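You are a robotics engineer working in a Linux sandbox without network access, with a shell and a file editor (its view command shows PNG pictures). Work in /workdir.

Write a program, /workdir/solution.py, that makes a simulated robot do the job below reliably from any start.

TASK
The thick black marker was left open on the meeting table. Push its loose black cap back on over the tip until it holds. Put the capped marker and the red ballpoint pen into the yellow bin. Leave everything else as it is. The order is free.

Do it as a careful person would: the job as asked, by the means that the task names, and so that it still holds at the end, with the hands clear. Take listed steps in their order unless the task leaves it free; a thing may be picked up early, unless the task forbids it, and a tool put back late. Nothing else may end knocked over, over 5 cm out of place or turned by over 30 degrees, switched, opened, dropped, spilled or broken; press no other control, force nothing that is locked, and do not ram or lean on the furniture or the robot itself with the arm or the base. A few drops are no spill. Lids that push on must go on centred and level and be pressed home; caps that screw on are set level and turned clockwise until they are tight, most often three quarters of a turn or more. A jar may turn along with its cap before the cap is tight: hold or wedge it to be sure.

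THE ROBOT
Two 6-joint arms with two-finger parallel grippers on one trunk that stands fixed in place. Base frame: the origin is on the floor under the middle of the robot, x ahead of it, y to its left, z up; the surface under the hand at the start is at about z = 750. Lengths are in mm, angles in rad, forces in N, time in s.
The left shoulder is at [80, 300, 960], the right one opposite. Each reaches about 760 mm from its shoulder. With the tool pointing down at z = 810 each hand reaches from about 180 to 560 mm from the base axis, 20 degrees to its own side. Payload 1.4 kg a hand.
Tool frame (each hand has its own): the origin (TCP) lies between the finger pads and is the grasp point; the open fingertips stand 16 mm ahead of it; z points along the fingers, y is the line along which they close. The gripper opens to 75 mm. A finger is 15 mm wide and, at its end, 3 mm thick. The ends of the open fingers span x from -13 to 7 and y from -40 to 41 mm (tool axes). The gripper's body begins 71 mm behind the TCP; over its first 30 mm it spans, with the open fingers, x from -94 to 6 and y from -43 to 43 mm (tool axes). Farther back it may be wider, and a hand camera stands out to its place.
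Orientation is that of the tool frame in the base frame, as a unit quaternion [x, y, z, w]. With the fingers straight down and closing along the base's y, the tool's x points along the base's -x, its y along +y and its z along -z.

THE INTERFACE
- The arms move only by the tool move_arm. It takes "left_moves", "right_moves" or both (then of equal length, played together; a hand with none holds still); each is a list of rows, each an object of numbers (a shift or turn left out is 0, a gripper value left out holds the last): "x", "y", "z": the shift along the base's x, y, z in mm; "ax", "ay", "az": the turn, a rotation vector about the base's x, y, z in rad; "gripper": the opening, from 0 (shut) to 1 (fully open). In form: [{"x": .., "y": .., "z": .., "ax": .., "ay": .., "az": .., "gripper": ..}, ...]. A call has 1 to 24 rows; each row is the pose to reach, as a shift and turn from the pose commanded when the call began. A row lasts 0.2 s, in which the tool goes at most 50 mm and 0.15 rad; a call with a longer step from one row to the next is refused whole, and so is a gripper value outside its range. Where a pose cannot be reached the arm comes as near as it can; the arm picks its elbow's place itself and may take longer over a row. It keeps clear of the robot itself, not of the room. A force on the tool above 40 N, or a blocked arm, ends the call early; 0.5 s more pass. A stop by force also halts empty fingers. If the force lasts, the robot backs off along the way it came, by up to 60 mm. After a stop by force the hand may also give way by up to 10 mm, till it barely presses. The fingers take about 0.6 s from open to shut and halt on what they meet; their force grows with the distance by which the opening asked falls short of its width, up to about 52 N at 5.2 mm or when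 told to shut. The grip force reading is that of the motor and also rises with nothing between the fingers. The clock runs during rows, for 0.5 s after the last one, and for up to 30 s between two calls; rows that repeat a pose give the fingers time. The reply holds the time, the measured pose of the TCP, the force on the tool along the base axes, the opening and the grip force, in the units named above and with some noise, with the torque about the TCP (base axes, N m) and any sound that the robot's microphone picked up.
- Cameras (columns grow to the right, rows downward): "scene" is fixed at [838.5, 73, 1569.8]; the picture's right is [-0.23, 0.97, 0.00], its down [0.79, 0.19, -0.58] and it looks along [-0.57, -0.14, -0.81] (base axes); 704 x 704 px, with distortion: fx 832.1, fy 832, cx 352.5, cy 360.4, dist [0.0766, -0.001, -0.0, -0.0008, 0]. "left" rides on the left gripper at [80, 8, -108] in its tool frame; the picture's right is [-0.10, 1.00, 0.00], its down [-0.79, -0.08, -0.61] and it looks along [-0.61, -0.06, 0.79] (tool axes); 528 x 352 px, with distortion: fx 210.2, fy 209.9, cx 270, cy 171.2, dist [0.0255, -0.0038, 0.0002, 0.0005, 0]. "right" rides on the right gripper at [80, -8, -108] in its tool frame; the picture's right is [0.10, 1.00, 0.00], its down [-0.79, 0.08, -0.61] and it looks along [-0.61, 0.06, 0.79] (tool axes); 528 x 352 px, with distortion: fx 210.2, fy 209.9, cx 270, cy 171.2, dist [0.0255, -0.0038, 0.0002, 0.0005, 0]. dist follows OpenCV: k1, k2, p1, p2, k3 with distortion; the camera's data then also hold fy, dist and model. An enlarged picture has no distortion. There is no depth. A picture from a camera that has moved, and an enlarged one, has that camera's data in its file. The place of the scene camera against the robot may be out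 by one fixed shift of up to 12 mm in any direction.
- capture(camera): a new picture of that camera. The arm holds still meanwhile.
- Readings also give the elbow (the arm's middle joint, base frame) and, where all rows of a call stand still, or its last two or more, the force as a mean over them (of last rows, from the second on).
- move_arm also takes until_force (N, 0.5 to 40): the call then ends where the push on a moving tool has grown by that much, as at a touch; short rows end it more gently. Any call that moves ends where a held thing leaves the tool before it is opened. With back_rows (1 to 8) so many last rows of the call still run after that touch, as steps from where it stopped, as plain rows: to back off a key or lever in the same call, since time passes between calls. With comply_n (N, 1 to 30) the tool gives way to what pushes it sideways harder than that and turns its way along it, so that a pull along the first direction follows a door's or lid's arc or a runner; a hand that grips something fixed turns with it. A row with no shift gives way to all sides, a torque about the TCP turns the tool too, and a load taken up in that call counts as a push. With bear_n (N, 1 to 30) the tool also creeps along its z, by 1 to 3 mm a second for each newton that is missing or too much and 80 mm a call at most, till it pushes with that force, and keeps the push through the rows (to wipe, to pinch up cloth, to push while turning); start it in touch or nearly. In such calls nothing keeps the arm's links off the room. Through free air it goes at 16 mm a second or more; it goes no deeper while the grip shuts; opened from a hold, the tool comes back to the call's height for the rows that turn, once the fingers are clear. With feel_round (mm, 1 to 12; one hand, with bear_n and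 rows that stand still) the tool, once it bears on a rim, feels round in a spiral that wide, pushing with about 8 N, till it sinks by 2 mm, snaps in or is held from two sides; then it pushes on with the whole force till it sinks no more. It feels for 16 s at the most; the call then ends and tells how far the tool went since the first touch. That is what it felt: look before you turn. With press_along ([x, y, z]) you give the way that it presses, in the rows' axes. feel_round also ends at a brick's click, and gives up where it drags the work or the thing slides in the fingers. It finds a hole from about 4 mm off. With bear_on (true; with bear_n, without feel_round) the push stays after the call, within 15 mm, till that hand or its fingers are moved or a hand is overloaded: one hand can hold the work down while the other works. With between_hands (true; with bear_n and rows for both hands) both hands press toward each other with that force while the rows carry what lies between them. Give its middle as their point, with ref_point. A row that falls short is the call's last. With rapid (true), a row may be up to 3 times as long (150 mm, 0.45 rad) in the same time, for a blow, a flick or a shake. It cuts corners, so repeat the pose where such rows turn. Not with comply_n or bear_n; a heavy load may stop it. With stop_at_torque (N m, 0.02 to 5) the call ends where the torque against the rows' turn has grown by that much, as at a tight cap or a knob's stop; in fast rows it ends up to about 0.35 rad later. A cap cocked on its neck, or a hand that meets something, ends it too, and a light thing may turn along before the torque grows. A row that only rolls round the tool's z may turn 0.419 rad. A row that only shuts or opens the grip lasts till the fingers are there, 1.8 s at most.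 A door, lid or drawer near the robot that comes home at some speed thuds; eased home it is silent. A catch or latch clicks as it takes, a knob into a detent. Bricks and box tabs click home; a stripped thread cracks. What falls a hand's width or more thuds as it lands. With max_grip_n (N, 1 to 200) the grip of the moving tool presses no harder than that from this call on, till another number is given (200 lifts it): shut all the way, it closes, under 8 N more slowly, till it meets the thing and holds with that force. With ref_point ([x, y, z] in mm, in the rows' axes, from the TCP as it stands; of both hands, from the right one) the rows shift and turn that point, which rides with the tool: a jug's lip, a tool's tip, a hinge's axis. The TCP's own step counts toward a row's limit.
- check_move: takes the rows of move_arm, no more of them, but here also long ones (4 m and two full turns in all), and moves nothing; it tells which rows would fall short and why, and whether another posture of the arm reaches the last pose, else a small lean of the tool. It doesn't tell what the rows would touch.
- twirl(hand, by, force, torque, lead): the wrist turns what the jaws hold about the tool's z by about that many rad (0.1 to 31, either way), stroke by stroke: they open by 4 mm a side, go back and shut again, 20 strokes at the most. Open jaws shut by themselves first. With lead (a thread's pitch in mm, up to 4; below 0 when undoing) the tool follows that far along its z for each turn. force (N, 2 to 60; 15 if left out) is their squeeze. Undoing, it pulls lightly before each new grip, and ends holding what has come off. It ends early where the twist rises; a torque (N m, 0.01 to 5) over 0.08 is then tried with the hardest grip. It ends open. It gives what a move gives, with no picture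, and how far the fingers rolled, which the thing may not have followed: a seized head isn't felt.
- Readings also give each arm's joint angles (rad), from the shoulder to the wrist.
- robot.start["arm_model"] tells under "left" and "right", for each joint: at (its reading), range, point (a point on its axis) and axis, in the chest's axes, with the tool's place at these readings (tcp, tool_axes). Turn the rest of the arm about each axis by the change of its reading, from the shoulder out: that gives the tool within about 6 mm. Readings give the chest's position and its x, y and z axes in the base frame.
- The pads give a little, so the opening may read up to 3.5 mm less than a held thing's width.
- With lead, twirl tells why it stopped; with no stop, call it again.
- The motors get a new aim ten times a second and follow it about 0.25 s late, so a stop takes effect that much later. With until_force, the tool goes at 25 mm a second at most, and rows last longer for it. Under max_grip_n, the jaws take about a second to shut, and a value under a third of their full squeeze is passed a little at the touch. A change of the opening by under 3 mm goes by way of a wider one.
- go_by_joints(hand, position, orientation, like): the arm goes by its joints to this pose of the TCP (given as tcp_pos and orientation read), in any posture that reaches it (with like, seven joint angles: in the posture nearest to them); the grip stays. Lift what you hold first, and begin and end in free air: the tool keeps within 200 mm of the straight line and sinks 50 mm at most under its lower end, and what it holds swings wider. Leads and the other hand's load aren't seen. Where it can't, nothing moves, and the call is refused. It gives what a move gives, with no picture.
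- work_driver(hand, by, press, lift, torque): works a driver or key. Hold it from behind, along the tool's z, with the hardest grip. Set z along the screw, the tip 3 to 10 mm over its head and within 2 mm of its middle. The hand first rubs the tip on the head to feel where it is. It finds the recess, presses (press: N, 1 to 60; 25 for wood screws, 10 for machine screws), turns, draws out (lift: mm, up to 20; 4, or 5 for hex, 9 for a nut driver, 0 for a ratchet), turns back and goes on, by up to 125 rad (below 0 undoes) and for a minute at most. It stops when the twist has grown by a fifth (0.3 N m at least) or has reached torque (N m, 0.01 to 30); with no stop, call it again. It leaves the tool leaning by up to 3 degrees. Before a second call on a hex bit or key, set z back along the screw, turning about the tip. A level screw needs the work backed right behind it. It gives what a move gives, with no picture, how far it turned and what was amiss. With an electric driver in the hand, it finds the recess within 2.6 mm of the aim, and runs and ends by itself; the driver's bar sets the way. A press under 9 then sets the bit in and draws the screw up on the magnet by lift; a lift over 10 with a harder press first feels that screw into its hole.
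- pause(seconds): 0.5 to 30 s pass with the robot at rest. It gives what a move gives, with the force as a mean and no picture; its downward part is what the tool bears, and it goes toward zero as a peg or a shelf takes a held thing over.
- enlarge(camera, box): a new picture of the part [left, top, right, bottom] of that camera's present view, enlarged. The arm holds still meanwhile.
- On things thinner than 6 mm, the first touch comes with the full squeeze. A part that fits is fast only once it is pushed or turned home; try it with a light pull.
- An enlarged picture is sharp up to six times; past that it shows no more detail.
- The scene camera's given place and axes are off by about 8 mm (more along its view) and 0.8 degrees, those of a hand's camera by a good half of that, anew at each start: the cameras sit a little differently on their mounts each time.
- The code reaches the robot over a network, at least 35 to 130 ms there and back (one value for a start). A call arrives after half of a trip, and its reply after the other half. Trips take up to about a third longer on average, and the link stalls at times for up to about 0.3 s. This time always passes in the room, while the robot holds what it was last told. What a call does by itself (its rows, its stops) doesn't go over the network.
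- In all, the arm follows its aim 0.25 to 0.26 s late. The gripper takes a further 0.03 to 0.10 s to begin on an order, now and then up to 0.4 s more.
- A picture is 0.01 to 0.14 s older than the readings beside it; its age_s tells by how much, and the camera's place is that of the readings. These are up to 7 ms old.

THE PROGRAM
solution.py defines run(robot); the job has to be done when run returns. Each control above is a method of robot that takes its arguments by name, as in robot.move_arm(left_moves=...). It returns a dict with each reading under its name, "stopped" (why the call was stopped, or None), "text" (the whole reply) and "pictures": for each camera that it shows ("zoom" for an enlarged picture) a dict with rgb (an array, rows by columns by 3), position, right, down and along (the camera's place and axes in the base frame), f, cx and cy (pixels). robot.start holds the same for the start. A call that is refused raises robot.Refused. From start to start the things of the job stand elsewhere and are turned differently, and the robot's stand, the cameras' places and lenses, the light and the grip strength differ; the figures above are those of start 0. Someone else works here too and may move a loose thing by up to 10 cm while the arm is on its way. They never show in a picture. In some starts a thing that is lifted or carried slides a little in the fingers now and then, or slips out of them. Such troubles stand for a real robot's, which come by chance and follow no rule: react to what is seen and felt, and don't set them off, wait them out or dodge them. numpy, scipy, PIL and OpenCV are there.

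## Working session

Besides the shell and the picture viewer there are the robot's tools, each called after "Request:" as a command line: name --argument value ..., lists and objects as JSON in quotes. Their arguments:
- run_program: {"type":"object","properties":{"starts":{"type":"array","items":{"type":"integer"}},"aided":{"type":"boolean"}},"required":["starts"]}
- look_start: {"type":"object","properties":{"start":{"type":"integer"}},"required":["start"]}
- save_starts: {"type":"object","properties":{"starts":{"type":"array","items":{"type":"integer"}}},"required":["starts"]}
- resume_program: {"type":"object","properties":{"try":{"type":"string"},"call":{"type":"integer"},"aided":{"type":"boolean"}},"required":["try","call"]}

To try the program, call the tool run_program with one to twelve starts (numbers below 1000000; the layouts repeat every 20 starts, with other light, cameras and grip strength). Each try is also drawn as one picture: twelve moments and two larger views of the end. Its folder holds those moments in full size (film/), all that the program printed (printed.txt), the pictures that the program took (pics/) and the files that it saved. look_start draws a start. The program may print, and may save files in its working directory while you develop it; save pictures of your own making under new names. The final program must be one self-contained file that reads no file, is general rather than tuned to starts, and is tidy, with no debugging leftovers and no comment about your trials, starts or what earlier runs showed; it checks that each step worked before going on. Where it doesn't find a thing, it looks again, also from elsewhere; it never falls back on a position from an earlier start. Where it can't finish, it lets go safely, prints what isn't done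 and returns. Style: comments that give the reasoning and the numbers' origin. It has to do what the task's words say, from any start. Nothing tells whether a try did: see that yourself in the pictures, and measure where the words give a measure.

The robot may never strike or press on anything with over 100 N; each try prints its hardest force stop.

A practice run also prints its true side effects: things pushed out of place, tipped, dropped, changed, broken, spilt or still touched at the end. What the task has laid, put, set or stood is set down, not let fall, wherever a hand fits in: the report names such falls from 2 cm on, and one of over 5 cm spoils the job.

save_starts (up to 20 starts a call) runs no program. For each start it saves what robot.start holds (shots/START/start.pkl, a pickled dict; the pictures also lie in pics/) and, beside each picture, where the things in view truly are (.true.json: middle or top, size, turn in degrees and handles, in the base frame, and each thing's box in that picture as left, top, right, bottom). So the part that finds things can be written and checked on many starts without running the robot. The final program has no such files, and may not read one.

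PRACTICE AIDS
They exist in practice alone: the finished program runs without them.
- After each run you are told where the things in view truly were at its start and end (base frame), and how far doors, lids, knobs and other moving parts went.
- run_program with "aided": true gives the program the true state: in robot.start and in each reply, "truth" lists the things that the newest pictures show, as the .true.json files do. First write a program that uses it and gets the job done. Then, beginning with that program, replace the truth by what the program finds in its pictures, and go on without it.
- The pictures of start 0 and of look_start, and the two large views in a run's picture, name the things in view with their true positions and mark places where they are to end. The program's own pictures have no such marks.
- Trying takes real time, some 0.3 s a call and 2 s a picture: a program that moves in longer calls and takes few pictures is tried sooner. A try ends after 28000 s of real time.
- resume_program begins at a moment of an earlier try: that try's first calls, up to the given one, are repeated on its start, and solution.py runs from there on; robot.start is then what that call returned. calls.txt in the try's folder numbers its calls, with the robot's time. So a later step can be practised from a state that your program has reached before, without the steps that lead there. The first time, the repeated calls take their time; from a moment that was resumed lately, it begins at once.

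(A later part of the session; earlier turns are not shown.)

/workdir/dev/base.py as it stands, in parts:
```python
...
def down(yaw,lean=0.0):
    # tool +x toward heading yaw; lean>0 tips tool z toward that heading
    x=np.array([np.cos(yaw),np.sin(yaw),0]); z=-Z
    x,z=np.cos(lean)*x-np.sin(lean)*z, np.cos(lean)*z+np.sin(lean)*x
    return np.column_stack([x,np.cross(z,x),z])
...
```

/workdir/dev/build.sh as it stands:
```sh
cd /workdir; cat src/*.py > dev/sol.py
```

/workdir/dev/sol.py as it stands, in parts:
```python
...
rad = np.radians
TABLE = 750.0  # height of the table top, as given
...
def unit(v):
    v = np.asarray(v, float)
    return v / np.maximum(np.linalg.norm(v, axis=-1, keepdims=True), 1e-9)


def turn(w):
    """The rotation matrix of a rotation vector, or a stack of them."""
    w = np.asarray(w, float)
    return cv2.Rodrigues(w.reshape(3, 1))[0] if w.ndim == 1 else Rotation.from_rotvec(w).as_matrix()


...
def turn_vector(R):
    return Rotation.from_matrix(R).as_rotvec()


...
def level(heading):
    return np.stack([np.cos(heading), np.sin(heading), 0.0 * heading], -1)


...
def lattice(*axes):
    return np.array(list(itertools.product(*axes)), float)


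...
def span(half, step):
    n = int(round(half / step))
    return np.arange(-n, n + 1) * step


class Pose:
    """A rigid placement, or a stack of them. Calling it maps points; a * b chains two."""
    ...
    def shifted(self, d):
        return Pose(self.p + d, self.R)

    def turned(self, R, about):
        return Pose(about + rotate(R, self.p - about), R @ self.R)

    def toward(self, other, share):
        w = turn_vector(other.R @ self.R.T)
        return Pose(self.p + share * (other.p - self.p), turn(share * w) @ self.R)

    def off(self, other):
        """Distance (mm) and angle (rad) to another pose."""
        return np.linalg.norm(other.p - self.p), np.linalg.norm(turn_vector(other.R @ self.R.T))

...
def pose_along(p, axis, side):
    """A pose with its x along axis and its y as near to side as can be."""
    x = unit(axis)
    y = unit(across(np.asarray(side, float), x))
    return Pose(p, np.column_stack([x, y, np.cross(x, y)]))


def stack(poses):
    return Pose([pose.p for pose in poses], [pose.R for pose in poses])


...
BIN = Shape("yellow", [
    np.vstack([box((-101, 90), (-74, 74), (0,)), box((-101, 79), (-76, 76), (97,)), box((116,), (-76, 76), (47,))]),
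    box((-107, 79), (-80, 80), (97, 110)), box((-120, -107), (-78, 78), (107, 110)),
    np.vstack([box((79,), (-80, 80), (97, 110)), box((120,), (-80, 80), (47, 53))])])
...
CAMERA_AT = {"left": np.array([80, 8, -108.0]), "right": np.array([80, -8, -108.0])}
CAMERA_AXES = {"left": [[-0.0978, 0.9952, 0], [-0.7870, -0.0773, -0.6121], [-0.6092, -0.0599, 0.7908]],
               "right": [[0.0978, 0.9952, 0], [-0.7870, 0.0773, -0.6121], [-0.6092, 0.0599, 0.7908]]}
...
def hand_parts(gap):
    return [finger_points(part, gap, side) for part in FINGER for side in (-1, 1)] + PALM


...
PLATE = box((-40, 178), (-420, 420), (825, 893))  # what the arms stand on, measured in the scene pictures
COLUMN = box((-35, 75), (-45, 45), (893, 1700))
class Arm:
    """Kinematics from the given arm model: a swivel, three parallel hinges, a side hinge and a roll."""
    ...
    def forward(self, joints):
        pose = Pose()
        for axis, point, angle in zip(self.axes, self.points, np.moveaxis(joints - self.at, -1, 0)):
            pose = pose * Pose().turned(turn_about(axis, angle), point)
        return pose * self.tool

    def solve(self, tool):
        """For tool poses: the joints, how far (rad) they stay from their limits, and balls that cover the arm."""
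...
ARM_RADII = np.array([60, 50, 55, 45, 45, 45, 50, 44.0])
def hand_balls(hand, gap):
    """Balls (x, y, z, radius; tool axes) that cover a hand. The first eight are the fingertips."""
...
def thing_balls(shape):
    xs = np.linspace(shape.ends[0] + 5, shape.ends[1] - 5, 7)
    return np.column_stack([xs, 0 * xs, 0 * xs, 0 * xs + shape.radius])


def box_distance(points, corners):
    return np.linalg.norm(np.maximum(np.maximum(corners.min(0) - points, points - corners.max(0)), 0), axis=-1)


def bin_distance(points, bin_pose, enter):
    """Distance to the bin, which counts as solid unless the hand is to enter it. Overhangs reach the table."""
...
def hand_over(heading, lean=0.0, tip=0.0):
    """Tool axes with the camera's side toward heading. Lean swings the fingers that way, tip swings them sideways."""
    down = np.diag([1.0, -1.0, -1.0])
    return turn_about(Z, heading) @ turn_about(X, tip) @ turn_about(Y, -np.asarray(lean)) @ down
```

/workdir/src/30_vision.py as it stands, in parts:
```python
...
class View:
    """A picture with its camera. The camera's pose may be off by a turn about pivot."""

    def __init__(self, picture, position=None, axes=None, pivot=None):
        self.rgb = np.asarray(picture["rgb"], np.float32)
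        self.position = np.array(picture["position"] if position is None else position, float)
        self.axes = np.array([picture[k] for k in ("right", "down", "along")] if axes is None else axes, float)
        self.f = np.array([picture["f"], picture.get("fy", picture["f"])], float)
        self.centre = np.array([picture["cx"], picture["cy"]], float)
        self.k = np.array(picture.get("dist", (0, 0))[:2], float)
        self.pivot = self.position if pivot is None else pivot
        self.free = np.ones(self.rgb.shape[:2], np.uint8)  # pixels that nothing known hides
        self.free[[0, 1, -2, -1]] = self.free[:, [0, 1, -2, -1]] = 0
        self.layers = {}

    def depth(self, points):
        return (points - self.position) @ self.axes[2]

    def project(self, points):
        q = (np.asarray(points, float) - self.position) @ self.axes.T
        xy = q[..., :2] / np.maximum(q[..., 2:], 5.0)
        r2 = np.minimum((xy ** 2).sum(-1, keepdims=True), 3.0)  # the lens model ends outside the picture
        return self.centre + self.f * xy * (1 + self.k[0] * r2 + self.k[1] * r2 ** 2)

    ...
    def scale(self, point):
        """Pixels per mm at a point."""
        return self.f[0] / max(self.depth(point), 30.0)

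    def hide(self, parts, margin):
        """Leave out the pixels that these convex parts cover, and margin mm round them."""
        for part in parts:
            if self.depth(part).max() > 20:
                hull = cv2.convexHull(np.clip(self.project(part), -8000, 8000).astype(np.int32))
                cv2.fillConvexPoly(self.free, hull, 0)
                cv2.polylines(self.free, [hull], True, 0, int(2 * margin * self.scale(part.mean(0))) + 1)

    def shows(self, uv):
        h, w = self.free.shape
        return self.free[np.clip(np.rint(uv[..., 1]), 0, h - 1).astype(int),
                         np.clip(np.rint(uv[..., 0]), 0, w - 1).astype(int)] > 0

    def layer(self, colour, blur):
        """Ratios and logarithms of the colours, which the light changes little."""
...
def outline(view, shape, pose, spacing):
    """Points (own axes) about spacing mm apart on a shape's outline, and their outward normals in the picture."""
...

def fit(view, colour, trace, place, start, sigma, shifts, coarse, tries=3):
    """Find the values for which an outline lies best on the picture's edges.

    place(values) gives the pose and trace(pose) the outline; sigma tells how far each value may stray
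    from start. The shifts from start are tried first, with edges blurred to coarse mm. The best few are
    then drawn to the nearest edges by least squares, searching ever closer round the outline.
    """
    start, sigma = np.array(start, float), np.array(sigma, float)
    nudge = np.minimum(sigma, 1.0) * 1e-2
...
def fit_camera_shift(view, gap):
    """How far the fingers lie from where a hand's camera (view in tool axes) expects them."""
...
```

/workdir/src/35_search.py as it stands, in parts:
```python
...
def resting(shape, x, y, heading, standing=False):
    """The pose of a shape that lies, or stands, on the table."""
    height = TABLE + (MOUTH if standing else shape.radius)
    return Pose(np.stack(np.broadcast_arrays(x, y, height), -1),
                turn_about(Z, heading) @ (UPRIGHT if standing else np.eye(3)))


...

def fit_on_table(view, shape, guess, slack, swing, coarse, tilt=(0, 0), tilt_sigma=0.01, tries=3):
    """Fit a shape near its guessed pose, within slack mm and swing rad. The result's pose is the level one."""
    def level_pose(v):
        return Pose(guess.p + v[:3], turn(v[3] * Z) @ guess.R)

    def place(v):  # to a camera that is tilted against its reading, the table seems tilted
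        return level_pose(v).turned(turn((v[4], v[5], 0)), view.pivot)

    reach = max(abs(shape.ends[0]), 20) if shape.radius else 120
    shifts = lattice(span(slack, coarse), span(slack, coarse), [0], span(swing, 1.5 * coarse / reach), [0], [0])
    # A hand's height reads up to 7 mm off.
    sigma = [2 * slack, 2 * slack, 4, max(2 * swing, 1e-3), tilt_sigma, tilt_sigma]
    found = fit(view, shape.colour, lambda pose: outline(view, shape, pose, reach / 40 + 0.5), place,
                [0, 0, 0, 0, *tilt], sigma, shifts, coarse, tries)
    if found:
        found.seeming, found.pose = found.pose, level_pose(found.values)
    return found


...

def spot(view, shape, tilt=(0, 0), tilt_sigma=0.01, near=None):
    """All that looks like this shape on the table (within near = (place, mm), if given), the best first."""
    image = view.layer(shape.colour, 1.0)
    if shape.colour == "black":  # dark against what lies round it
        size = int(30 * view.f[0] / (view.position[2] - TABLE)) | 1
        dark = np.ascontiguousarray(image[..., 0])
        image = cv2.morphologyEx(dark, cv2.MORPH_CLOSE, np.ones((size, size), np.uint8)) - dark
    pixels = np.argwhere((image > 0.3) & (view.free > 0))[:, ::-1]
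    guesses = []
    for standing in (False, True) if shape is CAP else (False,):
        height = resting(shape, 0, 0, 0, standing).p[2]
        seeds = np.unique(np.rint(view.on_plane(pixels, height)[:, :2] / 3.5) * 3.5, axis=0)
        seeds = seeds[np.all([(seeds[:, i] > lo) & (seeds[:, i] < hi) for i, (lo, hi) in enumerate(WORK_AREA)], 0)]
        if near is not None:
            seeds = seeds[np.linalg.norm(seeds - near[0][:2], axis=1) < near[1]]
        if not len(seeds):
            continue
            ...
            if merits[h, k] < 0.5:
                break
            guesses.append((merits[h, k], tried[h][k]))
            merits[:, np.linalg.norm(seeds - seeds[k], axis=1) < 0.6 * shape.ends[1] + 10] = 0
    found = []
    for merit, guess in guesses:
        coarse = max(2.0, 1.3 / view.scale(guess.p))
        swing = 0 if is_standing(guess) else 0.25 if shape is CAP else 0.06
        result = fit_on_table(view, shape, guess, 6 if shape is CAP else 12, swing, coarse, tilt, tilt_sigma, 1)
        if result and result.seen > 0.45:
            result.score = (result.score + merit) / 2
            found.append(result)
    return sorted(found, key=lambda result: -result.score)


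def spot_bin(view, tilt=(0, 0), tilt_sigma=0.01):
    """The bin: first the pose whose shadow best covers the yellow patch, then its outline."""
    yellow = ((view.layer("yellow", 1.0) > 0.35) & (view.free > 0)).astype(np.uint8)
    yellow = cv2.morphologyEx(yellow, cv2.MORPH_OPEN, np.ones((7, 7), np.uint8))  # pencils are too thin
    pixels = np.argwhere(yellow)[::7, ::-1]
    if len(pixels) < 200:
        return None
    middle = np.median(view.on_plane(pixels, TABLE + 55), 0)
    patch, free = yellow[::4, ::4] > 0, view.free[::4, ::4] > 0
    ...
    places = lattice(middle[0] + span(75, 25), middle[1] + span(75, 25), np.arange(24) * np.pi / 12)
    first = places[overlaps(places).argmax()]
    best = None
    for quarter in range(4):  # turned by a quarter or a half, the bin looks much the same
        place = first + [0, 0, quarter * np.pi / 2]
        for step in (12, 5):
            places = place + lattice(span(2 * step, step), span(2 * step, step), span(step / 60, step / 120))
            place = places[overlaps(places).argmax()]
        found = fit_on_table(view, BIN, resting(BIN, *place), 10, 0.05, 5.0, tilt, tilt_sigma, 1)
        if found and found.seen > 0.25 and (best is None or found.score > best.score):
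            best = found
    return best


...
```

View /workdir/pics/a.png

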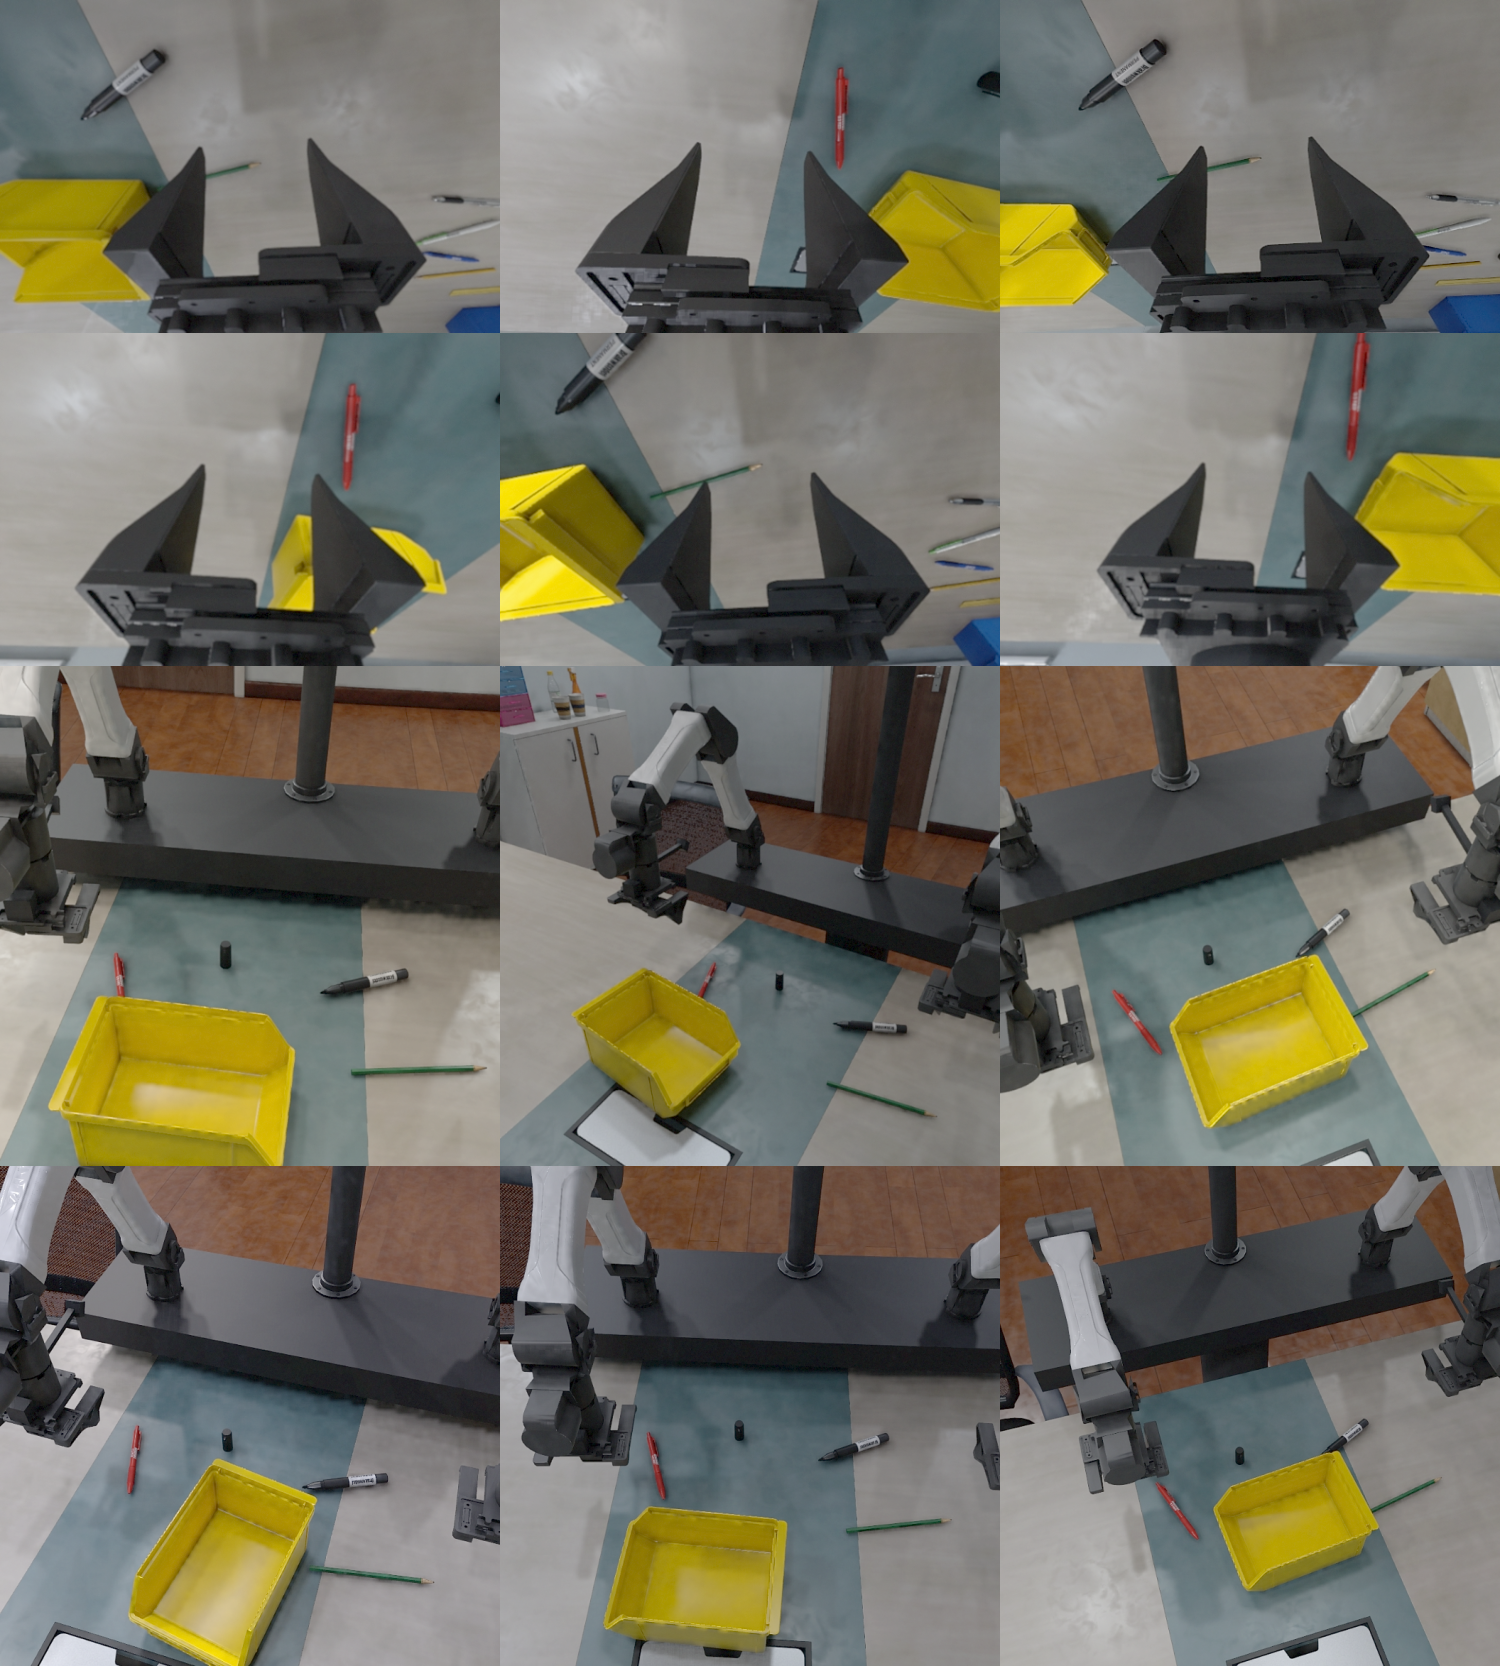

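```bash
cd /workdir
python3 - <<'E'
import re
p='src/30_vision.py'; s=open(p).read()
s=s.replace('''    """A picture with its camera. The camera's pose may be off by a turn about pivot."""

    def __init__(self, picture, position=None, axes=None, pivot=None):
        self.rgb = np.asarray(picture["rgb"], np.float32)
        self.position = np.array(picture["position"] if position is None else position, float)
        self.axes = np.array([picture[k] for k in ("right", "down", "along")] if axes is None else axes, float)
''','''    """A picture with the pose of its camera, which may be off by about tilt rad round a pivot."""

    def __init__(self, picture, camera, pivot, tilt):
        self.rgb = np.asarray(picture["rgb"], np.float32)
        self.position, self.axes, self.pivot, self.tilt = camera.p, camera.R.T, pivot, tilt
''')
s=s.replace('''        self.pivot = self.position if pivot is None else pivot
''','')
s=s.replace('''    def shows(self, uv):''','''    def hide_balls(self, centres, radii):
        for centre, radius, uv in zip(centres, radii, self.project(centres)):
            if self.depth(centre) > radius:
                cv2.circle(self.free, tuple(int(v) for v in uv), int(radius * self.scale(centre)), 0, -1)

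    def shows(self, uv):''')
s+='''

def fit_in_air(view, shape, guess, side, pivot, slack, coarse, depth_sigma=None):
    """Fit a round thing near its guessed pose.

    slack holds how far it may be off: in mm along itself, toward side and square to both, then in rad
    about side and about that third direction. The turns go round pivot.
    """
    frame = pose_along(pivot, guess.axis, side).R

    def place(v):
        return guess.turned(turn(frame @ (0, v[3], v[4])), pivot).shifted(frame @ v[:3])

    # Only what moves the outline much in the picture needs to be searched.
    reach = np.abs(np.array(shape.ends) - (pivot - guess.p) @ guess.axis).max()
    sight = unit(pivot - view.position) @ frame
    shown = np.sqrt(1 - sight[[0, 1, 2, 2, 1]] ** 2) * [1, 1, 1, reach / 2, reach / 2]
    shifts = lattice(*[span(half, coarse / max(share, 0.1)) for half, share in zip(slack, shown)])
    return fit(view, shape.colour, lambda pose: outline(view, shape, pose, 1.0), place, np.zeros(5),
               np.maximum(slack, [1.5, 1.5, 1.5, 0.03, 0.03]), shifts, coarse)
'''
s=s.replace(", coarse, depth_sigma=None):",", coarse):")
open(p,'w').write(s)
p='src/35_search.py'; s=open(p).read()
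s=s.replace("coarse, tilt=(0, 0), tilt_sigma=0.01, tries=3)","coarse, tries=3)").replace("tilt_sigma, tilt_sigma]","view.tilt, view.tilt]").replace("[0, 0, 0, 0, *tilt], sigma","np.zeros(6), sigma")
s=s.replace("def spot(view, shape, tilt=(0, 0), tilt_sigma=0.01, near=None)","def spot(view, shape, near=None)").replace("coarse, tilt, tilt_sigma, 1)","coarse, 1)").replace("def spot_bin(view, tilt=(0, 0), tilt_sigma=0.01)","def spot_bin(view)").replace("5.0, tilt, tilt_sigma, 1)","5.0, 1)")
s=s.replace('''        image = cv2.morphologyEx(dark, cv2.MORPH_CLOSE, np.ones((size, size), np.uint8)) - dark
''','''        image = cv2.morphologyEx(dark, cv2.MORPH_CLOSE, np.ones((size, size), np.uint8)) - dark
        image[cv2.dilate(view.layer("red", 1.0), np.ones((size // 4 | 1,) * 2)) > 0.3] = 0  # the pen is dark too
''')
open(p,'w').write(s)
E
cat > src/50_rig.py <<'E'


# ---------------------------------------------------------------- moving and looking

OPEN = 75.0  # the gripper's full opening
CARRY = 45.0  # nothing loose on the table, but the bin, is higher than the standing cap
AMPLE = 25.0  # clearance (mm) that covers the errors of a hand's reading and of what it has seen
ENOUGH = 8.0  # the least clearance that a hand is sent into, once its own camera has seen the place


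class Setback(Exception):
    """A step has not worked; the job takes stock and tries again."""


class Item:
    def __init__(self, name, shape, grips):
        self.name, self.shape = name, shape
        self.grips = grips  # places along it where the fingers may hold it
        self.pose = None  # where it was last seen or let go


class Hand:
    def __init__(self, name, start):
        self.name = name
        self.arm = Arm(start["arm_model"][name], np.array(start["chest position"]))
        self.item = None  # what it holds
        self.grasp = None  # the pose of that in tool axes
        self.read(start)
        self.home = self.pose
        mount = Rotation.from_matrix(np.array(CAMERA_AXES[name]).T).as_matrix()
        self.mount = Pose(CAMERA_AT[name], mount)
        fingers = fit_camera_shift(View(start["pictures"][name], self.mount, np.zeros(3), 0.0), self.gap)
        if fingers and fingers.score > 0.7:
            self.mount = self.mount.shifted(-fingers.values)

    def read(self, reply):
        orientation = Rotation.from_quat(reply[self.name + "_orientation"]).as_matrix()
        self.pose = Pose(reply[self.name + "_tcp_pos"], orientation)
        self.gap = reply[self.name + "_finger_gap"]

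    @property
    def held(self):
        return self.pose * self.grasp

    @property
    def load(self):
        return (self.item.shape, self.grasp) if self.item else None

    def balls(self, tools, gap, load):
        """Centres and radii of the balls that cover load, hand and arm, and the joints' spare way."""
        balls = hand_balls(self.name, gap)
        if load:
            carried = thing_balls(load[0])
            balls = np.vstack([np.column_stack([load[1](carried[:, :3]), carried[:, 3]]), balls])
        _, spare, arm = self.arm.solve(tools)
        return np.concatenate([tools(balls[:, :3]), arm], -2), np.r_[balls[:, 3], ARM_RADII], spare


def line(a, b, step):
    """Poses from a to b. A row may go 50 mm and 0.15 rad."""
    distance, angle = a.off(b)
    count = int(max(1, np.ceil(distance / step), np.ceil(angle / 0.125)))
    return [a.toward(b, k / count) for k in range(1, count + 1)]


def row(start, pose):
    values = np.r_[pose.p - start.p, turn_vector(pose.R @ start.R.T)]
    return dict(zip(("x", "y", "z", "ax", "ay", "az"), values.tolist()))


class Rig:
    """The robot, with what is known of the room round it."""

    def __init__(self, robot):
        self.robot = robot
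        self.hands = [Hand(name, robot.start) for name in ("left", "right")]
        self.lenses = robot.start["pictures"]
        scene = self.lenses["scene"]
        self.scene = Pose(scene["position"], np.column_stack([scene[k] for k in ("right", "down", "along")]))
        self.bin = None
        self.heard = ""

    def other(self, hand):
        return self.hands[hand is self.hands[0]]

    def note(self, reply):
        self.heard += "".join(text for text in reply["text"].splitlines() if text.startswith("heard"))
        for hand in self.hands:
            hand.read(reply)

    def move(self, hand, rows, **options):
        """Play rows and check that all that was held still is. Tells whether a touch ended them."""
        reply = self.robot.move_arm(**{hand.name + "_moves": rows}, **options)
        self.note(reply)
        if reply["stopped"] and any(each.item for each in self.hands):
            self.note(self.robot.pause(seconds=0.5))  # fingers that have lost their load need time to shut
        for each in self.hands:
            if each.item and each.gap < each.item.shape.radius:
                item, each.item.pose, each.item = each.item, each.held, None
                raise Setback(f"the {item.name} slipped out of the {each.name} hand")
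        if reply["stopped"] and "until_force" not in options:
            raise Setback(f"the {hand.name} arm was stopped: {reply['stopped']}")
        return bool(reply["stopped"])

    def send(self, hand, way, step=30.0, gap=None, **options):
        """Follow a list of poses. Rows count from the reading, so what the soft arm lags is made up next time."""
        while way:
            poses = [hand.pose]
            for pose in way:
                poses += line(poses[-1], pose, step)
            rows, way = [row(hand.pose, pose) for pose in poses[1:23]], poses[23:]
            if not way:
                rows.append(dict(rows[-1]))  # time to come to rest
            if gap is not None:
                rows[0]["gripper"] = gap / OPEN
            if self.move(hand, rows, **options):
                return True
        return False

    def settle(self, hand, goal, within=1.5, step=15.0, tries=3):
        """Go straight to a pose; the joints' friction leaves errors that take a correction or two."""
        for _ in range(tries):
            distance, angle = hand.pose.off(goal)
            if distance < within and angle < within / 80:
                break
            self.send(hand, [goal], step)

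    def grip(self, hand, gap):
        self.move(hand, [{"gripper": min(gap / OPEN, 1.0)}] * 2)

    def room(self, hand, tools, gap, load=None, low=False, other=None):
        """The least clearance (mm) at poses of the tool; 0.1 rad before a joint's limit counts as 10 mm.

        With low, the hand is at work: it may enter the bin, and fingertips and load may meet the table.
        other is the other hand's (centres, radii), if it is not to be taken where it is now.
        """
        centres, radii, spare = hand.balls(tools, gap, load)
        if other is None:
            idle = self.other(hand)
            other = idle.balls(idle.pose, idle.gap, idle.load)[:2]
        height = centres[..., 2] - TABLE + (15 if low else AMPLE - CARRY - 10)
        if low:
            height[..., :8 + 7 * bool(load)] = np.inf
        gaps = np.minimum(height, box_distance(centres, COLUMN))
        gaps[..., :-8] = np.minimum(gaps, box_distance(centres, PLATE))[..., :-8]  # the arm stands on the plate
        if self.bin:
            gaps = np.minimum(gaps, bin_distance(centres, self.bin, low))
        for centre, radius in zip(*other):
            gaps = np.minimum(gaps, np.linalg.norm(centres - centre, axis=-1) - radius)
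        return np.minimum((gaps - radii).min(-1), 100 * spare)

    def travel(self, hand, goal, gap=None):
        """Go through free air: up if need be, over by the joints (so that the wrist turns the right way), down."""
        best, best_cost = None, np.inf
        for rise in (None, 0, 30, 60, 100, 150, 200):
            top = None if rise is None else max(hand.pose.p[2], goal.p[2]) + rise
            a, b = (end.shifted(0 if top is None else (top - end.p[2]) * Z) for end in (hand.pose, goal))
            first, last = hand.arm.solve(stack([a, b]))[0]
            over = hand.arm.forward(np.linspace(first, last, 40))
            way = stack([hand.pose.toward(a, k / 6) for k in range(6)] + [over[k] for k in range(40)]
                        + [b.toward(goal, k / 6) for k in range(1, 7)])
            room = self.room(hand, way, max(hand.gap, gap or 0), hand.load)
            cost = (np.maximum(AMPLE + 5 - room, 0) ** 2).sum() + 0.5 * np.linalg.norm(np.diff(way.p, axis=0), axis=1).sum()
            if cost < best_cost:
                best, best_cost = (a, b, first, last, over, room), cost
        a, b, first, last, over, room = best
        if room.min() < min(0, room[0], room[-1]) - 2:
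            raise Setback(f"the {hand.name} hand has no free way")
        steps = np.array([over[k].off(over[k + 1]) for k in range(39)])
        count = int(np.ceil(39 * (steps / [35, 0.12]).max())) + 1
        way = [a] * (a.off(hand.pose)[0] > 1) + [hand.arm.forward(q) for q in np.linspace(first, last, count + 1)[1:-1]]
        self.send(hand, way + [b] * (b.off(goal)[0] > 1) + [goal], 36.0, gap)

    def look(self, hand=None, at=None, margin=0.0):
        """A picture of a hand's camera, or else the scene's, enlarged round the points at if these are given.

        What the robot itself covers is left out.
        """
        name = hand.name if hand else "scene"
        # The scene camera is given as off by 0.8 degrees, a hand by 2 to 6.
        camera = (hand.pose * hand.mount, hand.pose.p, 0.04) if hand else (self.scene, self.scene.p, 0.01)
        zoom = None if at is None else View(self.lenses[name], *camera).frame(at, margin)
        if zoom is None:
            view = View(self.robot.capture(camera=name)["pictures"][name], *camera)
        else:
            view = View(self.robot.enlarge(camera=name, box=zoom)["pictures"]["zoom"], *camera)
        if hand:
            view.hide([hand.pose(part) for part in hand_parts(hand.gap)], 1.0)
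        return view

    def look_at_table(self, hand=None, at=None, margin=0.0):
        """As look, but with all of the robot and its loads left out."""
        view = self.look(hand, at, margin)
        view.hide([PLATE, COLUMN], 12)
        for each in self.hands:
            if each is not hand:
                view.hide([each.pose(part) for part in hand_parts(each.gap)], 12)
                centres, radii, _ = each.balls(each.pose, each.gap, each.load)
                view.hide_balls(centres, radii + 12)
            elif each.item:
                view.hide([each.held(part) for part in each.item.shape.parts + each.item.shape.blank], 4)
        return view
E
python3 - <<'E'
p='/workdir/src/30_vision.py'; s=open(p).read()
s=s.replace('''    def hide(self, parts, margin):''','''    def frame(self, points, margin):
        """A box of the picture's own shape round these points and margin mm more, or None if it gains little."""
        size = np.array(self.free.shape[::-1])
        uv = np.clip(self.project(points), 0, size)
        share = max((np.ptp(uv, axis=0) + 2 * margin * self.scale(points.mean(0))) / size)
        half = size * max(share, 1 / 5) / 2  # enlarging stays sharp up to six times
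        middle = np.clip((uv.min(0) + uv.max(0)) / 2, half, size - half)
        return [int(v) for v in np.r_[middle - half, middle + half]] if share < 0.85 else None

    def hide(self, parts, margin):''')
open(p,'w').write(s)
E
bash dev/build.sh; cd dev; cat > t10.py <<'E'
from dv import *
import time
class R: pass
def rig(i):
    r=R(); r.start=pickle.load(open(f'../shots/{i}/start.pkl','rb')); g=Rig(r); th={}
    for c in('scene','left','right'):
        for t in json.load(open(f'../shots/{i}/pics/000_{c}.true.json'))['things']:
            if t['centre'][1]<500: th[t['name']]=t
    g.bin=resting(BIN,*th['parts bin']['centre'][:2],rad(th['parts bin']['yaw']))
    return g,th
if __name__=='__main__':
  none=(np.zeros((0,3)),np.zeros(0))
  for i in range(20):
    g,th=rig(i); m=th['permanent marker']['centre']; c=th['marker cap']['centre']; out=[]
    for h in g.hands:
        for lean in (15,20,25):
            Rm=hand_over(rad(-66),rad(lean)); T=Pose(np.array(m)+15*level(rad(-66))+Z*10,Rm)
            out.append('%4d/%4d'%(g.room(h,T,45,low=True,other=none),100*h.arm.solve(T)[1]))
        out.append('|')
    for h in g.hands:
        for lean in (0,-15,-25):
            hs=rad(np.arange(145,216,5.)); T=Pose(np.array(c)+Z*13,hand_over(hs,rad(lean)+0*hs)); r=g.room(h,T,45,low=True,other=none)
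            out.append('%3d@%3d'%(r.max(),np.degrees(hs[r.argmax()])))
        out.append('|')
    print(i,m[:2],' '.join(out))
E
python3 t10.py
```

```text
0 [369.0, 152.0]  -23/ -23  -21/ -21  -20/ -20 |  -80/ -80  -94/ -94 -109/-109 |  27@175  47@215  50@145 |  27@175  47@215  50@215 |
1 [369.0, 152.0]  -23/ -23  -21/ -21  -20/ -20 |  -80/ -80  -94/ -94 -109/-109 |  32@145  53@145  50@145 |  32@145  53@145  50@215 |
2 [319.0, 102.0]  -47/ -47  -45/ -45  -44/ -44 |    3/   3  -12/ -12  -27/ -27 |  31@150  12@145   0@145 |  35@215  12@215   0@215 |
3 [369.0, 102.0]  -39/ -39  -37/ -37  -36/ -36 |  -25/ -25  -39/ -39  -53/ -53 |  43@215  58@145  50@145 |  48@185  58@215  50@215 |
4 [369.0, 152.0]  -23/ -23  -21/ -21  -19/ -19 |  -80/ -80  -95/ -95 -109/-109 |  59@215  58@145  50@145 |  59@145  58@215  50@215 |
5 [369.0, 152.0]  -23/ -23  -21/ -21  -19/ -19 |  -80/ -80  -95/ -95 -109/-109 |  59@215  58@145  50@145 |  59@145  58@215  50@215 |
6 [319.0, 202.0]   -8/  -8   -5/  -5   -2/  -2 | -111/-111 -128/-128 -145/-145 |  35@145  12@145   0@145 |  35@215  12@215   0@215 |
7 [369.0, 152.0]  -23/ -23  -21/ -21  -20/ -20 |  -80/ -80  -94/ -94 -109/-109 |  -7@145   0@180  18@180 |  -7@145   0@180  18@180 |
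8 [369.0, 152.0]  -23/ -23  -21/ -21  -19/ -19 |  -80/ -80  -94/ -94 -109/-109 |  59@215  58@145  50@145 |  59@145  58@215  50@215 |
9 [319.0, 152.0]  -29/ -29  -27/ -27  -25/ -25 |  -53/ -53  -69/ -69  -85/ -85 |  12@185  12@145   0@145 |  12@185  12@215   0@215 |
10 [369.0, 202.0]   -6/  -6   -3/  -3   -1/  -1 | -136/-136 -151/-151 -166/-166 |  -7@215  11@175  26@165 |  -7@215  11@175  25@190 |
11 [319.0, 102.0]  -47/ -47  -45/ -45  -44/ -44 |    3/   3  -11/ -11  -27/ -27 |  29@145  12@145   0@145 |  26@145  12@215   0@215 |
12 [319.0, 152.0]  -29/ -29  -26/ -26  -24/ -24 |  -53/ -53  -70/ -70  -86/ -86 |  35@145  12@145   0@145 |  35@215  12@215   0@215 |
13 [319.0, 102.0]  -47/ -47  -45/ -45  -44/ -44 |    3/   3  -11/ -11  -27/ -27 |  31@150  12@145   0@145 |  35@215  12@215   0@215 |
14 [319.0, 102.0]  -47/ -47  -45/ -45  -44/ -44 |    3/   3  -12/ -12  -27/ -27 |  31@150  12@145   0@145 |  35@215  12@215   0@215 |
15 [319.0, 102.0]  -47/ -47  -45/ -45  -44/ -44 |    3/   3  -12/ -12  -27/ -27 |  31@150  12@145   0@145 |  26@145  12@215   0@215 |
16 [419.0, 102.0]  -33/ -33  -32/ -32  -31/ -31 |  -57/ -57  -70/ -70  -82/ -82 |  -2@215  21@180  41@185 |   2@185  23@185  41@185 |
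17 [319.0, 202.0]   -9/  -9   -5/  -5   -2/  -2 | -111/-111 -128/-128 -144/-144 |  22@145  12@145   0@145 |  22@145  12@215   0@215 |
18 [319.0, 102.0]  -47/ -47  -45/ -45  -44/ -44 |    3/   3  -12/ -12  -27/ -27 |  31@150  12@145   0@145 |  35@215  12@215   0@215 |
19 [319.0, 202.0]   -9/  -9   -5/  -5   -2/  -2 | -111/-111 -128/-128 -145/-145 |  16@180  12@145   0@145 |  17@185  12@215   0@215 |
```

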